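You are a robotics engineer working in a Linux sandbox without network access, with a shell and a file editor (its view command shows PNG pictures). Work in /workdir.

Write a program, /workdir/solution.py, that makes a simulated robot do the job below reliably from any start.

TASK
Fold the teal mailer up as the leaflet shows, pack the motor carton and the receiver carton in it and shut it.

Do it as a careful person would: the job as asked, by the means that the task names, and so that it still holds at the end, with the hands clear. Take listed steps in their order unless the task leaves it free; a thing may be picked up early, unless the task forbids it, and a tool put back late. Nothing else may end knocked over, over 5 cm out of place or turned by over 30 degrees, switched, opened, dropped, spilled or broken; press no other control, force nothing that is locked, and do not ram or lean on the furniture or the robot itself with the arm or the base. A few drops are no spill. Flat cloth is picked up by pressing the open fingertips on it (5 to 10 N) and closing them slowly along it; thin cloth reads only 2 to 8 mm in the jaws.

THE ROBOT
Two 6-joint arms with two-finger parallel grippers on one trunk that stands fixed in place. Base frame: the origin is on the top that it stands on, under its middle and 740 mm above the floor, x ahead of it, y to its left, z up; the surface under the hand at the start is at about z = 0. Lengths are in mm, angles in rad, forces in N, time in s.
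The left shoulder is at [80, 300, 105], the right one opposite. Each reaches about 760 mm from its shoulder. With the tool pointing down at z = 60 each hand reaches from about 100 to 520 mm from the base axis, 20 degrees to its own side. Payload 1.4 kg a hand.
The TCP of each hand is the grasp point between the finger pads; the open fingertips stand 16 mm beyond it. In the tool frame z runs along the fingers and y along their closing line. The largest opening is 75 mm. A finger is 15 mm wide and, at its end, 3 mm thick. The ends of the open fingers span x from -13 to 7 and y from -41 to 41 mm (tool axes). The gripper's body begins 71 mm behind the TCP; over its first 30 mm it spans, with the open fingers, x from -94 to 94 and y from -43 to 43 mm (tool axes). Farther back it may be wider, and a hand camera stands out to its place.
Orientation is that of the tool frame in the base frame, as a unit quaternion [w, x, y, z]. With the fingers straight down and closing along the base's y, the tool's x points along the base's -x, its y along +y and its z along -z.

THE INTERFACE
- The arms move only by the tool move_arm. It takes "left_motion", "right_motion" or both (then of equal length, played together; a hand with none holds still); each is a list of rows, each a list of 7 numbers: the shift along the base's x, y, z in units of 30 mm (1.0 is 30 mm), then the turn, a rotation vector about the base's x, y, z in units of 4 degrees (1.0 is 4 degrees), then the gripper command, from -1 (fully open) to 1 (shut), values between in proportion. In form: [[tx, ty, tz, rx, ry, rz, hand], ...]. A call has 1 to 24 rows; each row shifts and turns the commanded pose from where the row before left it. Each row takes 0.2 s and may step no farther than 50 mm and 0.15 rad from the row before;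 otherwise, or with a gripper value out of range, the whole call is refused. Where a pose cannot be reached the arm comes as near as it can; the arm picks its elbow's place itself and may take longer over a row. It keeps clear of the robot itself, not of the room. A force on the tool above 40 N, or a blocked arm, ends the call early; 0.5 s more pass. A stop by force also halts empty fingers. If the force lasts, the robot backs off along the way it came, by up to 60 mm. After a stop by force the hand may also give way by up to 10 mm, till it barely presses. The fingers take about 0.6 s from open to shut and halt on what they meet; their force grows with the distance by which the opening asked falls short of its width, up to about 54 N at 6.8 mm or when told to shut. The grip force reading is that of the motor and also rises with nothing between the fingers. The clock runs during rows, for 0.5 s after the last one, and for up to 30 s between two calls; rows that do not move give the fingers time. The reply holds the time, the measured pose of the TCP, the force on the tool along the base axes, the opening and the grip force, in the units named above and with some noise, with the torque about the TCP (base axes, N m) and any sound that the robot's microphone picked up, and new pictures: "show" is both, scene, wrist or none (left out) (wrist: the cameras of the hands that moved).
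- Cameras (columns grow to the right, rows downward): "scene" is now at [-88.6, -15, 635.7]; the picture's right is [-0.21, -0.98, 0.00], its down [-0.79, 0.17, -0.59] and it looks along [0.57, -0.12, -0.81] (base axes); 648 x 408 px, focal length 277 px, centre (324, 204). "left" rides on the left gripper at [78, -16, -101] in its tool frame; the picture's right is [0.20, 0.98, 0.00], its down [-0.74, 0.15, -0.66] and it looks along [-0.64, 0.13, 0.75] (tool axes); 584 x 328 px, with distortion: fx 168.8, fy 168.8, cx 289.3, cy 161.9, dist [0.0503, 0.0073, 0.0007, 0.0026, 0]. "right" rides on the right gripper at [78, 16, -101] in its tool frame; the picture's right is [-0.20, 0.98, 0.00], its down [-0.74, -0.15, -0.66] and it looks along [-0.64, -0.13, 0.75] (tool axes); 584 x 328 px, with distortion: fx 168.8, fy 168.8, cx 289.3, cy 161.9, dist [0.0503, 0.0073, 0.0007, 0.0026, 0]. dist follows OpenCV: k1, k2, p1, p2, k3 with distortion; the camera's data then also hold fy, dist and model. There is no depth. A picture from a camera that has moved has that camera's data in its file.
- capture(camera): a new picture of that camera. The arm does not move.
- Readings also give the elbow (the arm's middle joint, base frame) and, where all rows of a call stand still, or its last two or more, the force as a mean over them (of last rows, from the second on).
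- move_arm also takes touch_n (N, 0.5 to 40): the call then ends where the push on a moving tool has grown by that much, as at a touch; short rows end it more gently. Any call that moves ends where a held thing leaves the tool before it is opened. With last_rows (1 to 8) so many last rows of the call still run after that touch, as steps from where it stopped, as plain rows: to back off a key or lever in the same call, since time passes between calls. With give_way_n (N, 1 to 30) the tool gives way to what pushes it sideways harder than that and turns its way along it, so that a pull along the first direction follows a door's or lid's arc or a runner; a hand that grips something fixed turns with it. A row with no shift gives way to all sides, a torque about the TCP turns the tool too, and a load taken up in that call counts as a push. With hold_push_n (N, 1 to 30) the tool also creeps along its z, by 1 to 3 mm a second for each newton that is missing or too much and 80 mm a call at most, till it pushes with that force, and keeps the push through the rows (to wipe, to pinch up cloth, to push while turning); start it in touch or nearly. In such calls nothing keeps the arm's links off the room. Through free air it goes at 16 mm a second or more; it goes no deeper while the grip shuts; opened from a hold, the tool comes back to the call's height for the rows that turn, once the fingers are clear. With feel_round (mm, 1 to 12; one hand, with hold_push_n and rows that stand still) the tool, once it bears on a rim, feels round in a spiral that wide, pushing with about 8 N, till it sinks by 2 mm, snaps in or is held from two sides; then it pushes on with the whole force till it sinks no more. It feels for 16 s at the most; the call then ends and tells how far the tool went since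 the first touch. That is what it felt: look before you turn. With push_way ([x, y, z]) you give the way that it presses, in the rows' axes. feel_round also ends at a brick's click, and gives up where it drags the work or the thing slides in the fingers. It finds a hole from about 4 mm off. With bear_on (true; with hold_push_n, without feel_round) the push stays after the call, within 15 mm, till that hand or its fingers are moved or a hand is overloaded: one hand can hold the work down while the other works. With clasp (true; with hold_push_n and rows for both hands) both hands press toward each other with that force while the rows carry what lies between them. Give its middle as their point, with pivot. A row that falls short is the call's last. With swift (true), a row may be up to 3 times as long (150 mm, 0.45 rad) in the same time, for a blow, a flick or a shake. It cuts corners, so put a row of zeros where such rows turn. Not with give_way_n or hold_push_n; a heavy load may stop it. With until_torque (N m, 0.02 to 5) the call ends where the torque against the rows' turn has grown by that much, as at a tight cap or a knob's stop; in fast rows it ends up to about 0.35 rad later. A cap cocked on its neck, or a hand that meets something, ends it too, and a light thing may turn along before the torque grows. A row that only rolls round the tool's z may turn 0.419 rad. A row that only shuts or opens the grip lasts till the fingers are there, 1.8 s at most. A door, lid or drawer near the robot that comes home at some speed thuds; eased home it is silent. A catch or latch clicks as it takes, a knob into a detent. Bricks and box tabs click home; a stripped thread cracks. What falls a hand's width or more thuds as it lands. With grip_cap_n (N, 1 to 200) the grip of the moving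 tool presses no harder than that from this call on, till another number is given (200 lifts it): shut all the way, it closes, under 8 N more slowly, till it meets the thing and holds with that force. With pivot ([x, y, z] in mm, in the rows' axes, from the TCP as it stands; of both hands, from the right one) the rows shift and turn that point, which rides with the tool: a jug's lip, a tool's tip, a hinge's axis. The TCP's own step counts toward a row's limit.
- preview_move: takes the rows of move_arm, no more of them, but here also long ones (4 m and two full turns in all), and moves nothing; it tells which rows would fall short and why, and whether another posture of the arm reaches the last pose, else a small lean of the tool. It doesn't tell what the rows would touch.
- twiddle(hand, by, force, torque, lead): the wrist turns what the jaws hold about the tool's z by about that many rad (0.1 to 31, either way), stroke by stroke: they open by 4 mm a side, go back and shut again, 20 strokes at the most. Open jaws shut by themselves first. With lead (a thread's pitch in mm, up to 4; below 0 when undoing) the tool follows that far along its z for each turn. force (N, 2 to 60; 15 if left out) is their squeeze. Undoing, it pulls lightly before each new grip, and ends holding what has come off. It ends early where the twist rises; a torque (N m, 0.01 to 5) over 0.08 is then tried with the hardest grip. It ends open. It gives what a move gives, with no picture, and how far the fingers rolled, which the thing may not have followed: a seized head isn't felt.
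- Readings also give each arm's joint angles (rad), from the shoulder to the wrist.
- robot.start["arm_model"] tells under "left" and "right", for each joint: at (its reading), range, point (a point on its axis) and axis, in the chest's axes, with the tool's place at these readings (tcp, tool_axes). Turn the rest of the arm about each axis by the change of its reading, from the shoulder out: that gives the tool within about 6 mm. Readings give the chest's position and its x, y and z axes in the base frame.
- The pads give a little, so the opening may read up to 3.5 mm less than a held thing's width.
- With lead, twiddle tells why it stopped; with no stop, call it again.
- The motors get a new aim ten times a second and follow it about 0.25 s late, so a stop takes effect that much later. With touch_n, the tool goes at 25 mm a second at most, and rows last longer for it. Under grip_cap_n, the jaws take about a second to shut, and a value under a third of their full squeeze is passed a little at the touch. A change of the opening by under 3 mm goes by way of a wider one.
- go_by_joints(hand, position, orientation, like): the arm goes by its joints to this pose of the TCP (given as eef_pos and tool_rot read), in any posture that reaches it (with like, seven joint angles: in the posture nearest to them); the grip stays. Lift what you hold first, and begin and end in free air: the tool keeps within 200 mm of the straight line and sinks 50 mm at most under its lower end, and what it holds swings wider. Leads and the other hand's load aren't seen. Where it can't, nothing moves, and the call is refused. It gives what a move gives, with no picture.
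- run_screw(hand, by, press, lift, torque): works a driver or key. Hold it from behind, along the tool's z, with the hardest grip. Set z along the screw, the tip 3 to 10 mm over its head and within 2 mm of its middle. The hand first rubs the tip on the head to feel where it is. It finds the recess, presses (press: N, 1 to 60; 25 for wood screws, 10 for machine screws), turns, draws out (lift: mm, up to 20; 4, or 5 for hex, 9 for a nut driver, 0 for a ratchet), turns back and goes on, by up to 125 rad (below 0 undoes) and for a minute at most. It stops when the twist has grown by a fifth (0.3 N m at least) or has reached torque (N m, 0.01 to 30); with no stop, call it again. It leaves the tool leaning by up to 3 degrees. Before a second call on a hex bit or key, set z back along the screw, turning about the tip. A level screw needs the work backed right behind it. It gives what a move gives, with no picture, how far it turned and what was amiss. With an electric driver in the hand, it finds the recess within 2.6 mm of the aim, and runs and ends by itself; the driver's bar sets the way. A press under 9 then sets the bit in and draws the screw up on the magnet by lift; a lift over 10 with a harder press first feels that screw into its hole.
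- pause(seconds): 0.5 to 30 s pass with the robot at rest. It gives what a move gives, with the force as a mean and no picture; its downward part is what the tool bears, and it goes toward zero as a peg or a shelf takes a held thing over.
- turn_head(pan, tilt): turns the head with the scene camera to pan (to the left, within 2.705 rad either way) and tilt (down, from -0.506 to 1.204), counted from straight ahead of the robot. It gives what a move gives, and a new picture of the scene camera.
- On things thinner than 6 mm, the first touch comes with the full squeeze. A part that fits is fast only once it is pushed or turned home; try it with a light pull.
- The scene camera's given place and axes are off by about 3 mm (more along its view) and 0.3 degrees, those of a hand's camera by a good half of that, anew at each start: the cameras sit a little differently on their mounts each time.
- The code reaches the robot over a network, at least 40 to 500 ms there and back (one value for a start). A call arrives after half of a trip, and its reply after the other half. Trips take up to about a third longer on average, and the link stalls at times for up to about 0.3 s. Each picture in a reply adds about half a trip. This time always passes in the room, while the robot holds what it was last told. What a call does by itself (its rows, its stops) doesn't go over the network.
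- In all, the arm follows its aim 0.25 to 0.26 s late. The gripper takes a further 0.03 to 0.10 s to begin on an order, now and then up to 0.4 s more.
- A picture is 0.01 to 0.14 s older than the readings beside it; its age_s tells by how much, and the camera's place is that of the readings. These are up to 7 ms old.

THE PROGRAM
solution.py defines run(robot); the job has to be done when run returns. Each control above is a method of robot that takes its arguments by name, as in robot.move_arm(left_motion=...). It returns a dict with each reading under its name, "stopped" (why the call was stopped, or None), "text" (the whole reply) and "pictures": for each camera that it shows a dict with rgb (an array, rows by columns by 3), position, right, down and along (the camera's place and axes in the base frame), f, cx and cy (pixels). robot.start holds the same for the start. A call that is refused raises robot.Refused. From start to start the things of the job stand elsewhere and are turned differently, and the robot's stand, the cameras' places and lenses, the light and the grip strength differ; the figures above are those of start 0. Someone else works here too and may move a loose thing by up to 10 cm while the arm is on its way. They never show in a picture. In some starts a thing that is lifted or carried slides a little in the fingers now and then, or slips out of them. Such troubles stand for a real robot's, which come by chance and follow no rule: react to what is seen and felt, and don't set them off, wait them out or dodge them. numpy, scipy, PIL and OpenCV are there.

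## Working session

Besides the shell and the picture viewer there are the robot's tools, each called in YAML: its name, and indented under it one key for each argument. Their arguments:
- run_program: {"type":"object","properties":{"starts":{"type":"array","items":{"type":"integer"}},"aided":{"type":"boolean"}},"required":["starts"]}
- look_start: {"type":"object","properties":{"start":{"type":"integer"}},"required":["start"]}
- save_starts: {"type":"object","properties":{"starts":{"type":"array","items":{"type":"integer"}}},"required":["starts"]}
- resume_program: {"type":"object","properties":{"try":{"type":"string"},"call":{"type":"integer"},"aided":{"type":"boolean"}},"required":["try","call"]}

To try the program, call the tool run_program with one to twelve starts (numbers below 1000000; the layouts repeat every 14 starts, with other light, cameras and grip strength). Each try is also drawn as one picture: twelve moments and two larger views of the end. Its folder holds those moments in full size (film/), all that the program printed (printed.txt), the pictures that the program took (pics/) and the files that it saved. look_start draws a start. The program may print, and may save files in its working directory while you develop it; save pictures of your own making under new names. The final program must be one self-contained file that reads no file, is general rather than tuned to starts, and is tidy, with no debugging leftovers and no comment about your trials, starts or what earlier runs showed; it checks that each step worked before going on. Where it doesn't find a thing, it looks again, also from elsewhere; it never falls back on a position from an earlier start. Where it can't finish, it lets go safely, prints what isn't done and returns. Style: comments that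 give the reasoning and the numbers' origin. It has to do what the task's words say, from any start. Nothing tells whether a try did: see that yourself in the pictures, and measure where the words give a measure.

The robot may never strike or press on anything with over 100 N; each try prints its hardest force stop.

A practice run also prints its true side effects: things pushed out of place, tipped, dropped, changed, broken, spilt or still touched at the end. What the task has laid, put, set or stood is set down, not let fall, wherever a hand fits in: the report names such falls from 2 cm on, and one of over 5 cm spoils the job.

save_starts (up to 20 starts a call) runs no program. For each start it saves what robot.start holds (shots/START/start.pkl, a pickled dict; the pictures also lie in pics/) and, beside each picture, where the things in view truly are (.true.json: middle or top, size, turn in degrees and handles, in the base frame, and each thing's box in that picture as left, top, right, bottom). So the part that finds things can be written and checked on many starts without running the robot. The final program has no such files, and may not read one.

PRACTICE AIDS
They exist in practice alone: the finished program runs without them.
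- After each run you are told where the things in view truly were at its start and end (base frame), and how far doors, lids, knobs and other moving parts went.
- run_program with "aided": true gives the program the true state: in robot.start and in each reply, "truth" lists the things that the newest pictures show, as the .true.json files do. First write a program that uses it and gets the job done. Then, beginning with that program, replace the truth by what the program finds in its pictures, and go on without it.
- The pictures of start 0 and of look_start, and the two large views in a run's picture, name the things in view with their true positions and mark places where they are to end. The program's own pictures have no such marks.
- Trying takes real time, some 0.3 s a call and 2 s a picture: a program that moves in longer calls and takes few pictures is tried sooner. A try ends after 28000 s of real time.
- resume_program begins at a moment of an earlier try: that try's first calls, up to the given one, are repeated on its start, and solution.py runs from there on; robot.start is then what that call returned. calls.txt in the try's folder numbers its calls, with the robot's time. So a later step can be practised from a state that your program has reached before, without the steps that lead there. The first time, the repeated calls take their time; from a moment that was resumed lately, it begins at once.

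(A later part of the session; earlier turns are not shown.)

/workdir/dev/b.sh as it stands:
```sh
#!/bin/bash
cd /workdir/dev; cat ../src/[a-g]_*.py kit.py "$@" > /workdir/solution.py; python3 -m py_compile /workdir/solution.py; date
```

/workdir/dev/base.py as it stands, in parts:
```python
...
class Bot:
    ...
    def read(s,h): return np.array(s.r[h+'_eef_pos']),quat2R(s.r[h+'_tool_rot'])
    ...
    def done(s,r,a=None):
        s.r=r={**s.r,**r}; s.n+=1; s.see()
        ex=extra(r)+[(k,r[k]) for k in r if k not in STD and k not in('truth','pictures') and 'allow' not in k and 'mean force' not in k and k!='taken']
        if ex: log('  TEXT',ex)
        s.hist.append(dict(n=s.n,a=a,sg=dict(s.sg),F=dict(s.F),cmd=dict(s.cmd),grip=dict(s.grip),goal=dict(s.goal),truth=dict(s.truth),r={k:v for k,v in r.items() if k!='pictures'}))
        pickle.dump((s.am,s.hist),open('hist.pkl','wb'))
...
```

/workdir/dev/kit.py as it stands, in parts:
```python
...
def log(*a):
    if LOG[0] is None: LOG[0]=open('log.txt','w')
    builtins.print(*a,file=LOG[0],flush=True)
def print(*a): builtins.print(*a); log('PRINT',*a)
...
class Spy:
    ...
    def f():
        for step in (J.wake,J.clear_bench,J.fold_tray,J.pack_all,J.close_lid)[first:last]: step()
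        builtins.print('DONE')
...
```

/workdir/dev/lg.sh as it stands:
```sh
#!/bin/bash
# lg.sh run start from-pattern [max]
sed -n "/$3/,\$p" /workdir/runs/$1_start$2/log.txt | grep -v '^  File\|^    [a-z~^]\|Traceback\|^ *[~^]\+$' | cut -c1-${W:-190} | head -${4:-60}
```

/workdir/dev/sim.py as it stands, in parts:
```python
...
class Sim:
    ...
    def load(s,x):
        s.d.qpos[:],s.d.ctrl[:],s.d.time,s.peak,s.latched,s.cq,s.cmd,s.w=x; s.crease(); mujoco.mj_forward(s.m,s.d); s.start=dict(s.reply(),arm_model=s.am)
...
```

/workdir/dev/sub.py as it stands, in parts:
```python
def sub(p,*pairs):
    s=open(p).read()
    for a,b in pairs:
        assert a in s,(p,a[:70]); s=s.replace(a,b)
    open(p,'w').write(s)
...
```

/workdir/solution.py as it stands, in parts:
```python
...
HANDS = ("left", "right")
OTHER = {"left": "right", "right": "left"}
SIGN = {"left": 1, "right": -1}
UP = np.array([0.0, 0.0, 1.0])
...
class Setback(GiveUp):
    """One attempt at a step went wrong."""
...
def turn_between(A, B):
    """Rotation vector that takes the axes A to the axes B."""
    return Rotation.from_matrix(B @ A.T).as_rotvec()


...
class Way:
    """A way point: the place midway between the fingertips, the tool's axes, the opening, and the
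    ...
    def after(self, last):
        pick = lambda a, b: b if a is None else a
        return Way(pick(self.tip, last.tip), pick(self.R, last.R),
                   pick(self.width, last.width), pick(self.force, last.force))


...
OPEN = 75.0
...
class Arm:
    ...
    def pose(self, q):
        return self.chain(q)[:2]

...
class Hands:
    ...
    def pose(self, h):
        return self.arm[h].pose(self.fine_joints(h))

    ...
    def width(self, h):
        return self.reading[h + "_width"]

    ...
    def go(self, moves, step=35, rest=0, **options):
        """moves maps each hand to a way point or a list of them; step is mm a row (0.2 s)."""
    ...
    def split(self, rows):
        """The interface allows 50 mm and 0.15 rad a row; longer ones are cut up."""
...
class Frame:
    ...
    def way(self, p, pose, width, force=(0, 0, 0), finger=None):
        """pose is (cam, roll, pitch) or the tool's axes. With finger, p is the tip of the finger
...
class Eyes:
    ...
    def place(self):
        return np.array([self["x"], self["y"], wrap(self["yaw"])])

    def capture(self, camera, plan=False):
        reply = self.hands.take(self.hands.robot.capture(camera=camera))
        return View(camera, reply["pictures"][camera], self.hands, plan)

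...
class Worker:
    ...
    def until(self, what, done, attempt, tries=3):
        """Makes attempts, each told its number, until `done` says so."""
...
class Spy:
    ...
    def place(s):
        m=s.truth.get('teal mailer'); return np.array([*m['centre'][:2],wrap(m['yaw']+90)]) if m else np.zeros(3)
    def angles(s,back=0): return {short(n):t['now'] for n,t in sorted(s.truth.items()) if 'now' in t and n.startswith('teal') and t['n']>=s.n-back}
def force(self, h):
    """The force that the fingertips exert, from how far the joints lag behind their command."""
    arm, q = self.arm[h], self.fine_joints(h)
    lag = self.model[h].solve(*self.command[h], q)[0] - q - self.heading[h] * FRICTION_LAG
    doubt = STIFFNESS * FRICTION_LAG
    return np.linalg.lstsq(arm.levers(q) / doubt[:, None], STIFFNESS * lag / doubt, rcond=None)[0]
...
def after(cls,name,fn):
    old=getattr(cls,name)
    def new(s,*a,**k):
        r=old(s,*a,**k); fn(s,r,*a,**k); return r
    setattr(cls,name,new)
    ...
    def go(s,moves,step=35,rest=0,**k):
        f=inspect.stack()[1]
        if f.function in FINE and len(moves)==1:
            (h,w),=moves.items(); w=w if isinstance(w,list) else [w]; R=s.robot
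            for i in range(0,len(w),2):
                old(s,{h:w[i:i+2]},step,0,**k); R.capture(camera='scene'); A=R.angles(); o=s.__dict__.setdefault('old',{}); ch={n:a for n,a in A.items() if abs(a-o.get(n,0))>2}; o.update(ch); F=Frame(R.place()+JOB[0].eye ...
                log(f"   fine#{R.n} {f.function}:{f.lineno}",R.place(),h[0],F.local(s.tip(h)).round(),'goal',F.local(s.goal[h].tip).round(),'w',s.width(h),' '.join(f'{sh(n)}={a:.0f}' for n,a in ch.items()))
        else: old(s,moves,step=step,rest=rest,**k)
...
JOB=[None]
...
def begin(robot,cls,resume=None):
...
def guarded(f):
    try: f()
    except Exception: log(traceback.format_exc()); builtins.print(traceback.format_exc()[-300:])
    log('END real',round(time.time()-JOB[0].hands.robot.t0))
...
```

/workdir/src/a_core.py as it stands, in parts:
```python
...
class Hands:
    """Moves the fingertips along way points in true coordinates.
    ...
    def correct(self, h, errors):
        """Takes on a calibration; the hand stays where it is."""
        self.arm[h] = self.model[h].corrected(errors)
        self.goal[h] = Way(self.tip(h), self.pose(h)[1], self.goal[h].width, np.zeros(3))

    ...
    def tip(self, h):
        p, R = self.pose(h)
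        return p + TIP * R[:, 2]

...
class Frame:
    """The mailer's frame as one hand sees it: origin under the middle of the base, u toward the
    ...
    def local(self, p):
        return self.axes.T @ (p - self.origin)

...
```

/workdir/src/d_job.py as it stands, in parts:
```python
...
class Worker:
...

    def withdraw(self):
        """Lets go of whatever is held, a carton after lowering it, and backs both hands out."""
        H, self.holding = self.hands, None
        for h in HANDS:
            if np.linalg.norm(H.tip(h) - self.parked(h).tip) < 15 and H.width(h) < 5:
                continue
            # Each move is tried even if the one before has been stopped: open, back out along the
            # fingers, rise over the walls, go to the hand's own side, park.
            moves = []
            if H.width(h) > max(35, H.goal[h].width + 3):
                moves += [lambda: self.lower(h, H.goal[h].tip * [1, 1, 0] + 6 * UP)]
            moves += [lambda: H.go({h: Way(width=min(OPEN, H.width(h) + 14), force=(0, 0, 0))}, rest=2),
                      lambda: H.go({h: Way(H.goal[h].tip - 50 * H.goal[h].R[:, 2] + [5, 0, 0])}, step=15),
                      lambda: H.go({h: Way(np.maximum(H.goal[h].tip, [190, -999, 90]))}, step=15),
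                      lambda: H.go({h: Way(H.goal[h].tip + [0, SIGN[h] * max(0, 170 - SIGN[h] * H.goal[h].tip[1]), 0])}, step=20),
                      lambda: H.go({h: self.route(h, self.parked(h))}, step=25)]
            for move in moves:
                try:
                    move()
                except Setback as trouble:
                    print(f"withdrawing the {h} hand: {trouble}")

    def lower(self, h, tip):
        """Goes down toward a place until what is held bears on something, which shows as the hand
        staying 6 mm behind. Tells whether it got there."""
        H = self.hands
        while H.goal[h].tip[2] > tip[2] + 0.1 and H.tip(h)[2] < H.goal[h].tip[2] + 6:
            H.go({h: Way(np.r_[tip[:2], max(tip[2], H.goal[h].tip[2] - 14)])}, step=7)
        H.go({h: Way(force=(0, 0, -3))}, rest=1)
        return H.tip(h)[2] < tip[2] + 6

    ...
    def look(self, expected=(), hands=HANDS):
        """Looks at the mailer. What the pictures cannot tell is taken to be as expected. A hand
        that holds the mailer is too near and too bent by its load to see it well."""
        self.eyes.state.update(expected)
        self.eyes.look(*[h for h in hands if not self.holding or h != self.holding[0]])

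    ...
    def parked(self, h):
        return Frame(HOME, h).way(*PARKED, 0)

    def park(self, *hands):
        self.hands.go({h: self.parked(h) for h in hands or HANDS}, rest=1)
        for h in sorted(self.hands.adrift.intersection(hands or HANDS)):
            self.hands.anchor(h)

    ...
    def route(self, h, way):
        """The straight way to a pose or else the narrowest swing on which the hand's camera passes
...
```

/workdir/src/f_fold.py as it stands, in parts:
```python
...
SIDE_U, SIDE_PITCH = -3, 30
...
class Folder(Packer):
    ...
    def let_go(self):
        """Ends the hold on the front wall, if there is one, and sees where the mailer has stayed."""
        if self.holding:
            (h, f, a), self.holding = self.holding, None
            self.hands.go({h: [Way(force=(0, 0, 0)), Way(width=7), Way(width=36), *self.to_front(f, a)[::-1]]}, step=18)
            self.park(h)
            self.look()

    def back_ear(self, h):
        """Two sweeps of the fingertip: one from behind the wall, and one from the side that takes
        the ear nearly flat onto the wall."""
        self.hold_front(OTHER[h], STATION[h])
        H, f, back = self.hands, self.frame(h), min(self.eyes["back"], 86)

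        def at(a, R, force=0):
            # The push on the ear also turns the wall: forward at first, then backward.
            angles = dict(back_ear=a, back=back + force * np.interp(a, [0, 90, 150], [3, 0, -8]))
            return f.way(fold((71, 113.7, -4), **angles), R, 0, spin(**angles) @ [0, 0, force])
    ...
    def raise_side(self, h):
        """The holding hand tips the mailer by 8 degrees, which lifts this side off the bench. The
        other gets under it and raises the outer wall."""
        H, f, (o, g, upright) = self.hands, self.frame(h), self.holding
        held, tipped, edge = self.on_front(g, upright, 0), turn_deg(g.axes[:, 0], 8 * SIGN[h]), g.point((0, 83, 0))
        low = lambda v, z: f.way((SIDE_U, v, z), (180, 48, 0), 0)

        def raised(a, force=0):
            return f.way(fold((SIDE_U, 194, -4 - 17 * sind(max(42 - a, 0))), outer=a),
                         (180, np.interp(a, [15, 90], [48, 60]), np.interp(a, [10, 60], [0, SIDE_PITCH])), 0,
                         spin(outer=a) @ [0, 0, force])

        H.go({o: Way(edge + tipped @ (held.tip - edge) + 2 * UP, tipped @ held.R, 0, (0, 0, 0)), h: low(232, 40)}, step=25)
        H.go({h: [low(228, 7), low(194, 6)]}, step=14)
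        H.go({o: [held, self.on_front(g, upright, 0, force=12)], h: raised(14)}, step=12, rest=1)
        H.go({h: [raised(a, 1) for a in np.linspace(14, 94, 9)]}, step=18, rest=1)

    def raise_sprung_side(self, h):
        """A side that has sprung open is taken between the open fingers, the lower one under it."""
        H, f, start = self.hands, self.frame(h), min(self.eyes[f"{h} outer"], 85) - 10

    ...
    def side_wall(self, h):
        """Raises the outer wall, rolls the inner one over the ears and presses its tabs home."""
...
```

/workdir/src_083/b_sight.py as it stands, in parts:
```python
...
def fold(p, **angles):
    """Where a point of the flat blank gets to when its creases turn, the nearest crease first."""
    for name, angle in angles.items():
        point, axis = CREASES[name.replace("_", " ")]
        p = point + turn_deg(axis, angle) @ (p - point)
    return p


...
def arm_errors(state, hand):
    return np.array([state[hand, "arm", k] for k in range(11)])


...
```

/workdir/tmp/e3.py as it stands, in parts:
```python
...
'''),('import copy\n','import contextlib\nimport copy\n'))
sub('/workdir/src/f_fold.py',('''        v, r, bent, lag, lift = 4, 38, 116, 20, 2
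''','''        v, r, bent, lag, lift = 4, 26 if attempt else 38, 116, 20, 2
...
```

```bash
cd /workdir; W=210 dev/lg.sh 083 2002 'folding the left side' 44 | grep -v ELBOW
```

```text
== #156 t343 real 587 folding the left side
#162 t354 right_back_wall [259. -44. -16.] err [ 0.1  0.8 -0.1] tilt 0 back=85(-2)
#167 t366 side_wall [259. -44. -16.] err [-0.3  0.4 -0.4] tilt 0 Lfe=89(+1) Linner=6(-2) Louter=88(+3) Ltop=7(-3)
  #175 TEXT ['stopped in row 6 (left hand): the held thing left the tool; the commanded pose is now the measured one']
   anchor left 176 [-0.2 -0.3  0.1  0.   0.1 -0.1] 9.8
   anchor right 177 [ 0.   0.1  0.1  0.1 -0.1 -0.1] 2.6
   peek#179 seat:1519 [258. -42. -16.] 0 l [-5. 78. 16.] F [-0.  1.  2.] w 9.8 back=84 front=90 Lbe=89 Lfe=89 Linner=102 Louter=90 Ltop=78 Rbe=86 Rfe=82
  #180 TEXT ['heard: click']
   peek#181 seat:1520 [258. -42. -16.] 0 l [-6. 78.  7.] F [ 1.  0. -9.] w 9.8 
   peek#183 seat:1521 [258. -42. -16.] 0 l [-4. 78.  8.] F [ 1. -0. -1.] w 9.8 
   peek#185 seat:1525 [258. -42. -16.] 0 l [-15.  81.  79.] F [-0.  0.  1.] w 29.8 Linner=99
#188 t394 seat [258. -42. -16.] err [ 0.7  0.7 -0.1] tilt 0 Linner=99(-9) Ltop=81(+9)
== #188 t394 real 704 folding the right side
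#193 t401 let_go [258. -42. -16.] err [0.3 0.1 0.1] tilt 0 
#199 t415 carry [253. -14.  12.] err [ 0.3 -1.  -0.3] tilt 0 
#205 t427 right_back_wall [253. -14.  12.] err [ 0.2 -0.7 -0.1] tilt 1 back=91(-0) Rbe=85(+6)
#210 t438 side_wall [259.   9.  18.] err [  3.9 -10.9   0.2] tilt 0 Rfe=87(+2) Rinner=8(-5) Rwing=2(+34) Router=61(+12) Rtop=9(-6)
   WRONG Rwing Router x y yaw
   peek#219 seat:1519 [262.   8.  18.] 1 r [ 1. 78. 29.] F [ 0.  2. -2.] w 13.1 lid=-15 Rbe=89 Rfe=89 Rinner=101 Rwing=51 Router=89 Rtop=73
   peek#221 seat:1520 [262.   8.  18.] 0 r [-1. 79. 23.] F [  5.  -0. -17.] w 12.2 back=81 lid=-4 Rwing=23
   peek#223 seat:1521 [262.   8.  18.] 0 r [ 1. 79. 25.] F [  5.  -0. -10.] w 12.2 
   peek#226 seat:1519 [258.   2.  15.] 0 r [ 3. 79. 20.] F [0. 1. 1.] w 11.4 Rinner=108
   peek#228 seat:1520 [258.   2.  15.] 0 r [ 3. 79. 15.] F [  3.   0. -14.] w 11.5 
   peek#230 seat:1521 [258.   2.  15.] 0 r [ 4. 79. 17.] F [ 3.  0. -6.] w 11.5 
   peek#233 seat:1519 [259.   1.  14.] 0 r [ 5. 79. 22.] F [1. 1. 0.] w 10.9 
   peek#235 seat:1520 [259.   1.  15.] 0 r [-2. 80. 15.] F [  4.  -0. -20.] w 10.9 
   peek#237 seat:1521 [259.   1.  15.] 0 r [ 3. 79. 22.] F [  5.  -1. -10.] w 10.9 
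   peek#240 seat:1519 [258.   0.  14.] 0 r [ 6. 79. 24.] F [ 1.  1. -2.] w 11.0 
   peek#242 seat:1520 [258.   0.  14.] 0 r [ 4. 79. 19.] F [  5.  -1. -19.] w 11.0 
   peek#244 seat:1521 [259.   0.  14.] 0 r [ 6. 78. 23.] F [  6.  -1. -11.] w 10.9 
  #246 TEXT ['stopped in row 3 (right hand): the held thing left the tool; the commanded pose is now the measured one']
   anchor left 247 [ 0.3  0.1  0.  -0.1  0.1  0.1] 2.6
   anchor right 248 [-0.3  0.2  0.   0.   0.   0. ] 11.0
   peek#250 seat:1519 [259.  -1.  14.] 0 r [ 5. 79. 22.] F [ 0.  1. -0.] w 11.0 
   peek#252 seat:1520 [259.  -1.  14.] 0 r [ 5. 79. 10.] F [ 1.  0. -9.] w 11.4 
   peek#254 seat:1521 [259.  -1.  14.] 0 r [ 6. 79. 11.] F [ 1.  0. -1.] w 11.4 
   peek#257 seat:1525 [259.  -2.  14.] 0 r [-9. 85. 79.] F [-0. -0.  0.] w 30.2 Rwing=17
PRINT folding the right side: the mailer is not in sight
#271 t508 look_round [254.   5.  11.] err [35.   8.1 -0. ] tilt 0 Lwing=1(+18) lid=-5(+3) Rbe=89(+1) Rinner=107(-17) Rwing=17(+14) Router=90(-2) Rtop=70(+20) tuck=1(-3)
   WRONG Lwing Rwing Rtop x y yaw
PRINT folding the right side: the front wall is not in the grip
```

```bash
cd /workdir; for f in runs/087_*/log.txt runs/073_*/log.txt; do echo -n "${f:5:13} "; grep -a ' side_wall \| right_back_wall ' $f | sed 's/ err.*tilt [0-9]*//; s/^#[0-9]* t[0-9]* //; s/[LR][fb]e=[^ ]* *//g; s/[LR]\(inner\|top\)=[^ ]* *//g; s/side_wall/S/; s/right_back_wall/B/' | tr '\n' '|' | cut -c1-230; echo; done
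```

```text
087_start3000 B [258. -44. -16.] back=89(-1) |S [257. -44. -16.] Louter=85(-0) |S [256. -12.  12.] Router=88(+9) |

087_start3001 B [256. -46. -16.] back=88(-1)|S [256. -47. -16.] Louter=87(+5) |S [256. -16.  12.] lid=1(+3) Router=87(+4) |

087_start3002 B [257. -46. -16.] back=89(-0) |S [257. -45. -16.] Louter=87(+1) |S [254. -11.  13.] Router=85(+7) |

087_start3003 B [258. -48. -16.] back=89(-1) |S [257. -49. -16.] front=90(-1) Louter=87(+8) |S [253. -15.  13.] Router=85(+6) |

087_start3004 B [258. -47. -16.] back=88(-0) Rwing=0(+0)|S [257. -47. -16.] Louter=87(+3) |S [253. -14.  12.] Router=86(+5) |

087_start3005 B [257. -48. -16.] back=86(-1) |S [258. -48. -16.] Louter=86(+1) |S [257. -16.  12.] Router=86(+6) |

087_start3006 B [260. -47. -16.] back=89(-2)|S [259. -47. -16.] front=90(-3) Louter=87(+9) |S [256. -17.  12.] Router=86(+4) |

087_start3007 B [259. -48. -16.] back=87(-1)|S [259. -48. -16.] front=90(-2) Louter=87(+4) |S [255. -15.  12.] Router=84(+4) |

087_start3008 B [259. -47. -16.] back=90(-1) |S [257. -47. -16.] Louter=87(+3) |S [256. -13.  12.] front=90(-2) Router=84(+5) |

087_start3009 
087_start3010 B [259. -46. -16.] back=90(-2) |S [258. -47. -16.] Louter=87(+6) |S [254. -12.  12.] front=90(-2) Router=83(+5) |

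087_start3011 B [259. -45. -16.] back=86(-2) |S [257. -46. -16.] front=90(-2) Louter=86(+10) |S [254. -15.  12.] Router=86(+4) |

073_start114/ B [259. -43. -16.] back=89(-0)|S [258. -45. -16.] Louter=86(+2) |S [253. -12.  12.] Router=84(+4) |

073_start115/ B [258. -47. -17.] back=89(-1)|S [257. -48. -16.] Louter=86(+6) |S [256. -16.  12.] front=90(-2) Router=86(+5) |

073_start116/ B [259. -45. -16.] back=88(-1)|S [256. -47. -16.] front=90(-2) Louter=85(+3) |S [253. -12.  12.] Router=86(+4) |

073_start117/ B [257. -48. -17.] back=91(-0)|S [257. -47. -16.] front=90(-2) Louter=88(+4) |S [253. -17.  12.] Router=86(+6) |

073_start118/ B [255. -48. -17.] back=88(-1) |S [257. -45. -16.] front=90(-4) Louter=90(+6) lid=1(+3)|S [252. -11.  12.] front=90(-5) Router=87(+7) |

073_start119/ B [256. -48. -16.] back=88(-1) |S [256. -49. -16.] front=90(-2) Louter=87(+5) |S [254. -17.  12.] Router=85(+5) |

073_start120/ B [261. -50. -16.] back=88(-1)|S [258. -50. -16.] front=89(-5) Louter=87(+4) lid=1(+4)|S [254. -18.  12.] front=90(-3) Router=88(+9) |

073_start121/ B [260. -45. -16.] back=90(-1) tuck=1(+4)|S [259. -47. -16.] Louter=86(+1) |S [255. -15.  13.] |S [255. -17.  13.] front=91(-2) Router=87(+3) |

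073_start122/ B [260. -47. -16.] back=88(-1)|S [260. -48. -16.] Louter=87(+1) |S [256. -17.  12.] Router=87(+12) |

073_start123/ B [260. -46. -16.] back=88(-1) |S [260. -46. -16.] Louter=86(+1) |S [255. -13.  12.] Router=85(+4) |

073_start124/ B [259. -46. -16.] back=88(-0)|S [257. -48. -16.] Louter=85(+1) |S [257. -15.  12.] Router=84(+4) |S [257. -16.  12.] |S [257. -21.  12.] Router=84(+5)|

073_start125/ B [261. -44. -16.] back=87(-1)|S [259. -44. -16.] Louter=87(+8) |S [253.  -3.  12.] front=90(-2) Router=81(+7) |
```

```bash
cd /workdir; W=170 dev/lg.sh 073 121 'folding the right side' 9| grep -v ELBOW;  W=170 dev/lg.sh 073 125 'folding the right side' 7| grep -v ELBOW; python3 - <<'E'
import pickle,cv2,numpy as np,re
def pic(d,n,cam='scene'):
    L=pickle.load(open(f'/workdir/runs/{d}/look{n:03d}.pkl','rb')); r=L['r']; print(d,n,r['left_eef_pos'],r['left_width'],r['right_eef_pos'],r['left_contact_force'],r['right_contact_force'])
    return cv2.resize(r['pictures'][cam]['rgb'][40:260,200:500],None,fx=2,fy=2,interpolation=cv2.INTER_CUBIC)[...,::-1]
def n_of(d,k):
    T=open(f'/workdir/runs/{d}/log.txt').read(); T=T[T.index('folding the right side'):]
    return int(re.findall(r'#(\d+) t\d+ side_wall',T)[k])
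ims=[pic('083_start2002',210),pic('073_start121',n_of('073_start121',0)),pic('073_start125',n_of('073_start125',0)),pic('087_start3011',n_of('087_start3011',0))]
cv2.imwrite('/workdir/tmp/rs1.png',np.vstack([np.hstack(ims[:2]),np.hstack(ims[2:])]))
E
```

```text
== #180 t430 real 804 folding the right side
#185 t438 let_go [258. -46. -16.] err [-0.2  0.5  0.1] tilt 0 
#190 t451 carry [255. -19.  12.] err [-0.3 -0.1 -0.3] tilt 0 
#195 t463 side_wall [255. -15.  13.] err [-0.6 -0.5 -0.7] tilt 0 
PRINT folding the right side: the right outer wall has not come up
#208 t483 look_round [250.  -8.   9.] err [-1.1  0.2  0. ] tilt 0 Rbe=88(+7)
#213 t494 carry [254. -17.  12.] err [ 0.2 -0.6 -0.2] tilt 1 
== #181 t386 real 760 folding the right side
#186 t392 let_go [260. -44. -16.] err [-1.3  0.3  0.2] tilt 0 Rbe=85(+3)
#191 t404 carry [255. -15.  12.] err [-0.5 -0.7 -0.5] tilt 0 
#196 t415 side_wall [253.  -3.  12.] err [-1.5 -1.1  0.5] tilt 0 front=90(-2) Rbe=88(+3) Rfe=89(+0) Rinner=7(-5) Router=81(+7) Rtop=8(-9)
  #205 TEXT ['heard: click']
#210 t438 seat [252.  -5.  12.] err [-0.7 -1.3  0.1] tilt 0 Rinner=99(-9) Router=90(+0) Rtop=81(+9)
== #210 t438 real 877 moving the tray
083_start2002 210 [191.5, 44.0, 56.7] 2.7 [283.8, -124.7, 119.8] [-1.6, 6.5, 12.9] [4.7, -12.4, 2.3]
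073_start121 195 [195.1, 32.1, 55.2] 2.7 [256.4, -112.1, 127.7] [-0.2, 3.7, 9.3] [2.1, -1.9, 0.2]
073_start125 196 [186.3, 35.2, 47.6] 2.2 [255.0, -107.3, 126.7] [1.2, 1.1, 6.0] [4.1, -2.5, 0.5]
087_start3011 208 [194.4, 39.4, 52.6] 2.5 [256.3, -112.1, 134.3] [-0.6, 1.7, 7.7] [2.4, -0.9, 0.9]
```

View /workdir/tmp/rs1.png

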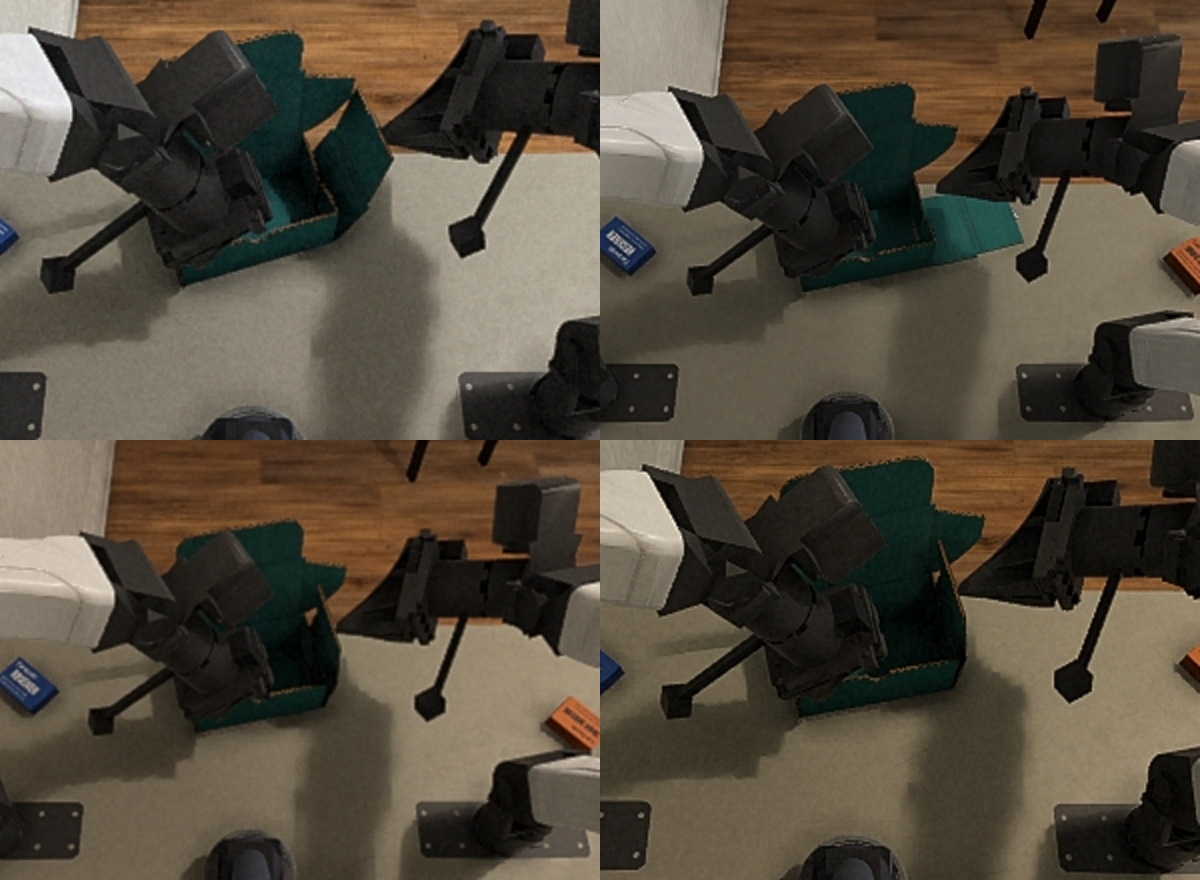

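```bash
cd /workdir; cat > dev/g6.py <<'E'
import glob,pickle,re
np.set_printoptions(precision=0,suppress=True,linewidth=200)
for run in ('073','083','087'):
  for d in sorted(glob.glob(f'/workdir/runs/{run}_*')):
    am,hist=pickle.load(open(d+'/states.pkl','rb')); out=[]
    for n,(prior,state,locked,nv,fr) in hist.items():
        if fr!='side_wall': continue
        h='right' if 'left inner' in locked else 'left'
        r=pickle.load(open(f'{d}/look{n:03d}.pkl','rb'))['r']
        class R: start={**r,'arm_model':am}
        H=Hands(R); H.correct(h,arm_errors(state,h)); f=Frame([prior['x'],prior['y'],prior['yaw']],h)
        e=f.local(H.tip(h))-fold((SIDE_U,194,-4),outer=94); out.append(f'{h[0]}{e}')
    print(d[-13:],*out)
E
cat src/[a-g]_*.py dev/g6.py > tmp/v_g6.py; python3 tmp/v_g6.py
```

```text
/073_start114 l[-0. -0. -3.] r[-3.  1.  1.]
/073_start115 l[-0. -1.  1.] r[-0. -0. -1.]
/073_start116 l[-2.  2. -2.] r[-0. -1. -1.]
/073_start117 l[ 0. -1. -3.] r[-5.  1. -1.]
/073_start118 l[-1.  1. -1.] r[ 0. -1. -1.]
/073_start119 l[-1. -0. -1.] r[-4.  1.  0.]
/073_start120 l[-1. -0. -1.] r[-0. -1.  1.]
/073_start121 l[-1. -0. -1.] r[-2. -2. -0.] r[-0. -1. -1.]
/073_start122 l[-1. -1.  0.] r[ 1. -3. -1.]
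/073_start123 l[-0.  1. -1.] r[ 0. -1.  2.]
/073_start124 l[ 1. -0.  1.] r[-3.  1. -1.] r[ -4. -15. -28.] r[ -3. -14. -31.]
/073_start125 l[ 0. -1. -0.] r[-4. -1.  1.]
/083_start114 l[-1. -1. -3.] r[-1.  1.  2.]
/083_start119 l[-1. -2. -1.] r[-1.  1.  2.]
/083_start123 l[-1.  0. -2.] r[0. 0. 4.]
/083_start124 l[ 0.  0. -1.] r[-1. -0.  1.]
083_start2001 l[-1. -1. -1.] r[-0.  0.  0.]
083_start2002 l[-2. -3. -2.] r[22. 24. -9.]
083_start2005 l[-2. -2.  1.] r[-2. -0. -1.]
083_start2006 l[-1.  0. -1.] r[-1.  0.  0.]
087_start3000 l[-1.  2.  0.] r[-2.  0. -1.]
087_start3001 l[ 1. -1. -1.] r[-1. -1.  2.]
087_start3002 l[-2.  1. -1.] r[-2. -0.  2.]
087_start3003 l[-2. -2.  1.] r[-0.  1.  3.]
087_start3004 l[-1. -1.  1.] r[ 0. -1. -0.]
087_start3005 l[0. 1. 1.] r[-1. -2.  1.]
087_start3006 l[-0. -0. -0.] r[ 1.  0. -1.]
087_start3007 l[-2. -0. -0.] r[-0.  1.  1.]
087_start3008 l[-0. -1. -1.] r[-1.  1.  2.]
087_start3009
087_start3010 l[-1. -1. -1.] r[-0.  0.  2.]
087_start3011 l[-1. -2.  1.] r[-1. -0.  1.]
```

```bash
cd /workdir; python3 - <<'E'
import sys; sys.path.insert(0,'/workdir/dev')
from sub import *
sub('/workdir/src/f_fold.py',
('''        H.go({h: [raised(a, 1) for a in np.linspace(14, 94, 9)]}, step=18, rest=1)
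''','''        H.go({h: [raised(a, 1) for a in np.linspace(14, 94, 9)]}, step=18, rest=1)
        # A mailer that turns in the grip is not tipped far enough, and the finger meets the cut edge.
        if np.linalg.norm(H.tip(h) - H.goal[h].tip) > 12:       # the crease alone holds it back by 5 mm at most
            raise Setback(f"the finger has caught on the {h} side's edge")
'''))
E
grep -a 'folding the right side' runs/087_start3011/log.txt
cat > dev/s5.py <<'E'
TIPS=[0.7]
def tipv(): return TIPS.pop(0) if TIPS else 8
def pk(s,r,moves,*a,**k):
    f=[f for f in inspect.stack()[2:5] if f.function not in('new','go')][0]
    if f.function in ('raise_side',):
        R=s.robot; R.capture(camera='scene'); F=Frame(R.place()+JOB[0].eyes.state['d0'],'right'); t=R.truth
        log(f"   pk#{R.n} {f.function}",R.place(),'tilt',t['teal mailer']['tilt'],'inner',F.local(np.array(t['teal mailer right inner wall']['centre'])),'outer',R.angles()['right outer'],'tip',F.local(s.tip('right')),'F',s.force('right').round(),'Lturn',np.degrees(turn_between(s.goal['left'].R,s.pose('left')[1])),s.width('left'))
after(Hands,'go',pk)
def run(robot):
    import glob
    n=[int(m) for m in re.findall(r'== #(\d+) .*folding the right side',open('/workdir/runs/087_start3011/log.txt').read())][0]
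    J=begin(robot,Folder,('087_start3011',n)); e=J.eyes; e.travel['front']=(70,92); h='right'
    guarded(lambda:J.until(f"folding the {h} side", lambda: f"{h} inner" in e.locked, lambda n: J.side_wall(h)))
E
dev/b.sh s5.py; sed -i 's/\[:, 0\], 8 \* SIGN\[h\])/[:, 0], tipv() * SIGN[h])/' solution.py; grep -c 'tipv()' solution.py
```

```text
== #192 t442 real 710 folding the right side
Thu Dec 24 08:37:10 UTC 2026
2
```

resume_program:
  try: "087_start3011"
  call: 192
  aided: true

```text
start 3011: the program ran to its end; ended at 508 s after 37 calls; force stops 0; side effects: spares box front is still touched; picture: runs/089_start3011/film.png
truly, at the start (base frame, mm): teal mailer middle [231.0, -61.0, 2.0], turned 87.0 degrees; motor carton middle [257.0, -393.0, 10.0], turned 126.0 degrees; teal mailer inside top [227.0, -60.0, 3.0], turned 87.0 degrees; receiver carton middle [197.0, 214.0, 9.0], turned -83.0 degrees; new propeller middle [242.0, -585.0, 17.0], turned 90.0 degrees; propeller block middle [242.0, -585.0, 9.0], turned 90.0 degrees; scrap tray middle [102.0, -570.0, 11.0], turned 90.0 degrees; teal mailer right inner wall middle [239.0, 120.0, 2.0], turned to -0.0 degrees (shut 90.0, open 0.0); teal mailer right wall top middle [238.0, 87.0, 2.0], turned to -0.0 degrees (shut 90.0, open 0.0); teal mailer right front ear middle [313.0, 37.0, 2.0], turned to -0.0 degrees (shut 90.0, open 0.0); teal mailer left inner wall middle [223.0, -241.0, 2.0], turned to -0.0 degrees (shut 90.0, open 0.0); wire guard middle [137.0, -800.0, 93.0], turned 90.0 degrees; cracked propeller middle [137.0, -800.0, 67.0], turned 90.0 degrees; teal mailer right outer wall middle [236.0, 53.0, 2.0], turned to -0.0 degrees (shut 90.0, open 0.0); teal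 mailer left wall top middle [224.0, -208.0, 2.0], turned to -0.0 degrees (shut 90.0, open 0.0); teal mailer left outer wall middle [226.0, -175.0, 2.0], turned to -0.0 degrees (shut 90.0, open 0.0)
truly, at the end (base frame, mm): teal mailer middle [253.0, -14.0, 2.0], turned -78.0 degrees; motor carton middle [257.0, -393.0, 10.0], turned 126.0 degrees; receiver carton middle [246.0, 287.0, 9.0], turned -130.0 degrees; teal mailer left wall top middle [236.0, 65.0, 63.0], turned to 85.0 degrees (shut 90.0, open 0.0); teal mailer left inner wall middle [237.0, 61.0, 33.0], turned to 94.3 degrees (shut 90.0, open 0.0); teal mailer left outer wall middle [236.0, 68.0, 32.0], turned to 89.5 degrees (shut 90.0, open 0.0); teal mailer front wall middle [205.0, -24.0, 32.0], turned to 89.3 degrees (shut 90.0, open 0.0); teal mailer left back ear middle [265.0, 71.0, 32.0], turned to 89.4 degrees (shut 90.0, open 0.0); teal mailer back wall middle [303.0, -3.0, 32.0], turned to 85.9 degrees (shut 90.0, open 0.0); teal mailer left lid wing middle [288.0, 90.0, 110.0], turned to 1.2 degrees (shut 90.0, open 0.0); teal mailer lid middle [308.0, -2.0, 110.0], turned to 0.5 degrees (shut 90.0, open 0.0); teal mailer right front ear middle [243.0, -98.0, 31.0], turned to 89.4 degrees (shut 90.0, open 0.0); teal mailer right inner wall middle [270.0, -88.0, 34.0], turned to 96.1 degrees (shut 90.0, open 0.0); teal mailer right wall top middle [270.0, -92.0, 63.0], turned to 83.1 degrees (shut 90.0, open 0.0); teal mailer right outer wall middle [271.0, -95.0, 32.0], turned to 89.6 degrees (shut 90.0, open 0.0); teal mailer right back ear middle [300.0, -86.0, 32.0], turned to 89.4 degrees (shut 90.0, open 0.0)
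truly, parts that move: teal mailer right inner wall turns from 90 (shut) to 0 (open) degrees: -0 at the start, -0 to 109.1 on the way, 96.1 at the end; teal mailer right wall top turns from 90 (shut) to 0 (open) degrees: -0 at the start, -0 to 98.6 on the way, 83.1 at the end; teal mailer right front ear turns from 90 (shut) to 0 (open) degrees: -0 at the start, -22.8 to 162.6 on the way, 89.4 at the end; teal mailer left inner wall turns from 90 (shut) to 0 (open) degrees: -0 at the start, -0 to 109.4 on the way, 94.3 at the end; teal mailer right outer wall turns from 90 (shut) to 0 (open) degrees: -0 at the start, -0 to 90.4 on the way, 89.6 at the end; teal mailer left wall top turns from 90 (shut) to 0 (open) degrees: -0 at the start, -0 to 98.2 on the way, 85 at the end; teal mailer left outer wall turns from 90 (shut) to 0 (open) degrees: -0 at the start, -0.1 to 90.4 on the way, 89.5 at the end; teal mailer left back ear turns from 90 (shut) to 0 (open) degrees: 0 at the start, -31.2 to 171.8 on the way, 89.4 at the end
```

```bash
cd /workdir; cut -c1-210 runs/089_start3011/log.txt | grep -v ELBOW | head -50
```

```text
== #192 t443 real 0 folding the right side
#197 t449 let_go [257. -45. -15.] err [-0.8 -0.3 -0.5] tilt 0 Lfe=89(+1) Linner=94(-4) Louter=90(+0) Ltop=85(+5) Rbe=89(+2) Rfe=84(+3)
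#203 t464 carry [255. -17.  12.] err [-0.5 -0.7  0. ] tilt 0 back=86(-2) front=89(+2) Lbe=89(+1)
   pk#205 raise_side [254. -18.  12.] tilt 1 inner [  0.5 182.1   8. ] outer 0.5 tip [ -1.7 233.5  41.3] F [-0.  1. -1.] Lturn [ 0.2  0.2 -0.2] 2.5
   pk#207 raise_side [253. -11.  13.] tilt 1 inner [ -0.5 181.5   5. ] outer 1.8 tip [ -5.6 210.9   1.2] F [-2.  5. -3.] Lturn [1.3 0.8 0.3] 2.5
   pk#209 raise_side [253. -10.  13.] tilt 0 inner [ -0.5 181.5   8. ] outer 2.6 tip [ -5.3 211.2   6.5] F [-1.  3.  1.] Lturn [2.1 0.7 0.2] 2.5
   pk#211 raise_side [253. -10.  13.] tilt 0 inner [-0.2 87.2 98. ] outer 83.0 tip [ -6.   88.4 114.4] F [ 0.  3. -1.] Lturn [2.2 0.6 0.2] 2.5
#212 t477 side_wall [253. -10.  13.] err [-0.8 -1.1 -0.1] tilt 0 Rfe=89(-1) Rinner=7(-8) Router=83(+8) Rtop=8(-7)
  #221 TEXT ['heard: click', 'stopped in row 9 (right hand): the held thing left the tool; the commanded pose is now the measured one']
  #222 TEXT ['stopped in row 2 (right hand): the held thing left the tool; the commanded pose is now the measured one']
#229 t507 seat [253. -14.  12.] err [ 0.2 -1.1  0.3] tilt 0 Rinner=96(-6) Router=90(+0) Rtop=83(+7)
END real 120
```

```bash
cd /workdir; cat > dev/s6.py <<'E'
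exec(open('/workdir/dev/s5.py').read().split('def run')[0].replace('TIPS=[0.7]','TIPS=[]')) if 0 else None
ENDS=[61]
def endv(): return ENDS.pop(0) if ENDS else 94
def caught(): return not caught.__dict__.setdefault('done',[]) and not caught.done.append(1)
def run(robot):
    J=begin(robot,Folder,('087_start3011',192)); e=J.eyes; e.travel['front']=(70,92); h='right'
    guarded(lambda:J.until(f"folding the {h} side", lambda: f"{h} inner" in e.locked, lambda n: J.side_wall(h)))
E
sed -i 1d dev/s6.py; dev/b.sh s6.py; sed -i 's/np.linspace(14, 94, 9)/np.linspace(14, endv(), 9)/; s/if np.linalg.norm(H.tip(h) - H.goal\[h\].tip) > 12:/if caught() or np.linalg.norm(H.tip(h) - H.goal[h].tip) > 12:/' solution.py; grep -c 'endv()\|caught()' solution.py
```

```text
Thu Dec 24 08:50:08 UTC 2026
4
```

resume_program:
  try: "087_start3011"
  call: 192
  aided: true

```text
start 3011: the program ran to its end; ended at 547 s after 54 calls; force stops 0; side effects: spares box front is still touched; picture: runs/090_start3011/film.png
truly, at the start (base frame, mm): teal mailer middle [231.0, -61.0, 2.0], turned 87.0 degrees; motor carton middle [257.0, -393.0, 10.0], turned 126.0 degrees; teal mailer inside top [227.0, -60.0, 3.0], turned 87.0 degrees; receiver carton middle [197.0, 214.0, 9.0], turned -83.0 degrees; new propeller middle [242.0, -585.0, 17.0], turned 90.0 degrees; propeller block middle [242.0, -585.0, 9.0], turned 90.0 degrees; scrap tray middle [102.0, -570.0, 11.0], turned 90.0 degrees; teal mailer right inner wall middle [239.0, 120.0, 2.0], turned to -0.0 degrees (shut 90.0, open 0.0); teal mailer right wall top middle [238.0, 87.0, 2.0], turned to -0.0 degrees (shut 90.0, open 0.0); teal mailer right front ear middle [313.0, 37.0, 2.0], turned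 to -0.0 degrees (shut 90.0, open 0.0); teal mailer left inner wall middle [223.0, -241.0, 2.0], turned to -0.0 degrees (shut 90.0, open 0.0); wire guard middle [137.0, -800.0, 93.0], turned 90.0 degrees; cracked propeller middle [137.0, -800.0, 67.0], turned 90.0 degrees; teal mailer right outer wall middle [236.0, 53.0, 2.0], turned to -0.0 degrees (shut 90.0, open 0.0); teal mailer left wall top middle [224.0, -208.0, 2.0], turned to -0.0 degrees (shut 90.0, open 0.0); teal mailer left outer wall middle [226.0, -175.0, 2.0], turned to -0.0 degrees (shut 90.0, open 0.0)
truly, at the end (base frame, mm): teal mailer middle [254.0, -19.0, 2.0], turned -78.0 degrees; motor carton middle [257.0, -393.0, 10.0], turned 126.0 degrees; teal mailer inside top [258.0, -18.0, 3.0], turned -78.0 degrees; receiver carton middle [246.0, 287.0, 9.0], turned -130.0 degrees; teal mailer left wall top middle [237.0, 60.0, 63.0], turned to 85.1 degrees (shut 90.0, open 0.0); teal mailer left inner wall middle [238.0, 56.0, 33.0], turned to 94.2 degrees (shut 90.0, open 0.0); teal mailer left outer wall middle [237.0, 63.0, 32.0], turned to 89.5 degrees (shut 90.0, open 0.0); teal mailer front wall middle [206.0, -29.0, 32.0], turned to 89.5 degrees (shut 90.0, open 0.0); teal mailer left back ear middle [267.0, 66.0, 32.0], turned to 89.4 degrees (shut 90.0, open 0.0); teal mailer back wall middle [304.0, -8.0, 32.0], turned to 85.8 degrees (shut 90.0, open 0.0); teal mailer left lid wing middle [289.0, 85.0, 110.0], turned to 1.1 degrees (shut 90.0, open 0.0); teal mailer lid middle [309.0, -7.0, 110.0], turned to 0.5 degrees (shut 90.0, open 0.0); teal mailer right front ear middle [244.0, -103.0, 31.0], turned to 89.4 degrees (shut 90.0, open 0.0); teal mailer right inner wall middle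 [270.0, -93.0, 34.0], turned to 98.7 degrees (shut 90.0, open 0.0); teal mailer right wall top middle [271.0, -97.0, 63.0], turned to 80.5 degrees (shut 90.0, open 0.0); teal mailer right outer wall middle [272.0, -100.0, 32.0], turned to 89.6 degrees (shut 90.0, open 0.0)
truly, parts that move: teal mailer right inner wall turns from 90 (shut) to 0 (open) degrees: -0 at the start, -0 to 109.2 on the way, 98.7 at the end; teal mailer right wall top turns from 90 (shut) to 0 (open) degrees: -0 at the start, -0 to 98.6 on the way, 80.5 at the end; teal mailer right front ear turns from 90 (shut) to 0 (open) degrees: -0 at the start, -0 to 90.1 on the way, 89.4 at the end; teal mailer left inner wall turns from 90 (shut) to 0 (open) degrees: -0 at the start, -0 to 94.2 on the way, 94.2 at the end; teal mailer right outer wall turns from 90 (shut) to 0 (open) degrees: -0 at the start, -0 to 90.4 on the way, 89.6 at the end; teal mailer left wall top turns from 90 (shut) to 0 (open) degrees: -0 at the start, -0 to 85.2 on the way, 85.1 at the end; teal mailer left outer wall turns from 90 (shut) to 0 (open) degrees: -0 at the start, -0 to 89.5 on the way, 89.5 at the end; teal mailer front wall turns from 90 (shut) to 0 (open) degrees: 89.4 at the start, 88.3 to 89.8 on the way, 89.5 at the end
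folding the right side: the finger has caught on the right side's edge
```

```bash
cd /workdir; cut -c1-210 runs/090_start3011/log.txt | grep -v ELBOW | head -30
```

```text
== #192 t443 real 0 folding the right side
#197 t449 let_go [257. -45. -15.] err [-0.4 -0.3 -0.6] tilt 0 Lfe=89(+1) Linner=94(-4) Louter=90(+0) Ltop=85(+5) Rbe=89(+2) Rfe=84(+3)
#203 t464 carry [255. -17.  12.] err [-1.  -1.4 -0.1] tilt 0 back=86(-1) front=89(+2) Lbe=89(+1)
PRINT folding the right side: the finger has caught on the right side's edge
#220 t491 look_round [240.  47.  16.] err [ 0.  -1.3 -0.4] tilt 0 Router=21(-0)
#227 t507 carry [256. -19.  13.] err [-0.2 -1.2 -0.4] tilt 0 Rbe=89(+7)
#232 t520 side_wall [255. -17.  12.] err [-0.2 -1.7  0.6] tilt 0 Rfe=89(-2) Rinner=5(-4) Router=87(+3) Rtop=6(-2)
  #241 TEXT ['heard: click']
#246 t546 seat [254. -19.  12.] err [-0.1 -1.1  0.1] tilt 0 Rinner=99(-9) Router=90(+0) Rtop=80(+10)
END real 177
```

```bash
cd /workdir; python3 - <<'E'
import sys; sys.path.insert(0,'/workdir/dev')
from sub import *
p='/workdir/src/d_job.py'
s=open(p).read()
a=s.index('    def withdraw(self):'); b=s.index('    def lower(self')
s=s[:a]+'''    def withdraw(self):
        for h in HANDS:
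            self.back_out(h)

    def back_out(self, h):
        """Lets go of whatever the hand holds, a carton after lowering it, and takes it out of the way."""
        H = self.hands
        if np.linalg.norm(H.tip(h) - self.parked(h).tip) < 15 and H.width(h) < 5:
            return
        # Each move is tried even if the one before has been stopped: open, back out along the
        # fingers, rise over the walls, go to the hand's own side, park.
        moves = []
        if H.width(h) > max(35, H.goal[h].width + 3):
            moves += [lambda: self.lower(h, H.goal[h].tip * [1, 1, 0] + 6 * UP)]
        moves += [lambda: H.go({h: Way(width=min(OPEN, H.width(h) + 14), force=(0, 0, 0))}, rest=2),
                  lambda: H.go({h: Way(H.goal[h].tip - 50 * H.goal[h].R[:, 2] + [5, 0, 0])}, step=15),
                  lambda: H.go({h: Way(np.maximum(H.goal[h].tip, [190, -999, 90]))}, step=15),
                  lambda: H.go({h: Way(H.goal[h].tip + [0, SIGN[h] * max(0, 170 - SIGN[h] * H.goal[h].tip[1]), 0])}, step=20),
                  lambda: H.go({h: self.route(h, self.parked(h))}, step=25)]
        for move in moves:
            try:
                move()
            except Setback as trouble:
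                print(f"withdrawing the {h} hand: {trouble}")

'''+s[b:]
open(p,'w').write(s)
sub('/workdir/src/f_fold.py',
('''            self.park(h)
            self.look()

    def back_ear(self, h):''','''            self.park(h)
            self.look()

    def withdraw(self):
        """A hand that holds the mailer leaves last, and the way it came, so that it is not dragged."""
        if self.holding:
            self.back_out(OTHER[self.holding[0]])
            with contextlib.suppress(Setback):
                self.let_go()
        super().withdraw()

    def back_ear(self, h):'''))
E
grep -n "holding" src/*.py | cut -c1-150; dev/b.sh s6.py; sed -i 's/np.linspace(14, 94, 9)/np.linspace(14, endv(), 9)/; s/if np.linalg.norm(H.tip(h) - H.goal\[h\].tip) > 12:/if caught() or np.linalg.norm(H.tip(h) - H.goal[h].tip) > 12:/' solution.py; grep -c 'endv()\|caught()' solution.py
```

```text
src/d_job.py:26:        self.holding = None     # (hand, frame, angle) while a hand holds the front wall
src/d_job.py:85:        self.eyes.look(*[h for h in hands if not self.holding or h != self.holding[0]])
src/f_fold.py:209:        if self.holding and self.holding[0] == h:
src/f_fold.py:224:        self.holding = h, f, 90
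src/f_fold.py:231:        if self.holding:
src/f_fold.py:232:            (h, f, a), self.holding = self.holding, None
src/f_fold.py:239:        if self.holding:
src/f_fold.py:240:            self.back_out(OTHER[self.holding[0]])
src/f_fold.py:299:        """The holding hand tips the mailer by 8 degrees, which lifts this side off the bench. The
src/f_fold.py:301:        H, f, (o, g, upright) = self.hands, self.frame(h), self.holding
src/f_fold.py:409:                self.carry(self.holding[0], place) if self.holding else self.hold_front("left", place)
src/f_fold.py:414:        self.until("moving the tray", lambda: self.is_at(place, 18, 9) and not self.holding, attempt)
src/f_fold.py:479:        H, f, g = self.hands, self.frame("right"), self.holding[1]
src/f_fold.py:487:        self.holding, self.eyes.state["front"] = ("left", g, 82), 82
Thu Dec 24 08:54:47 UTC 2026
4
```

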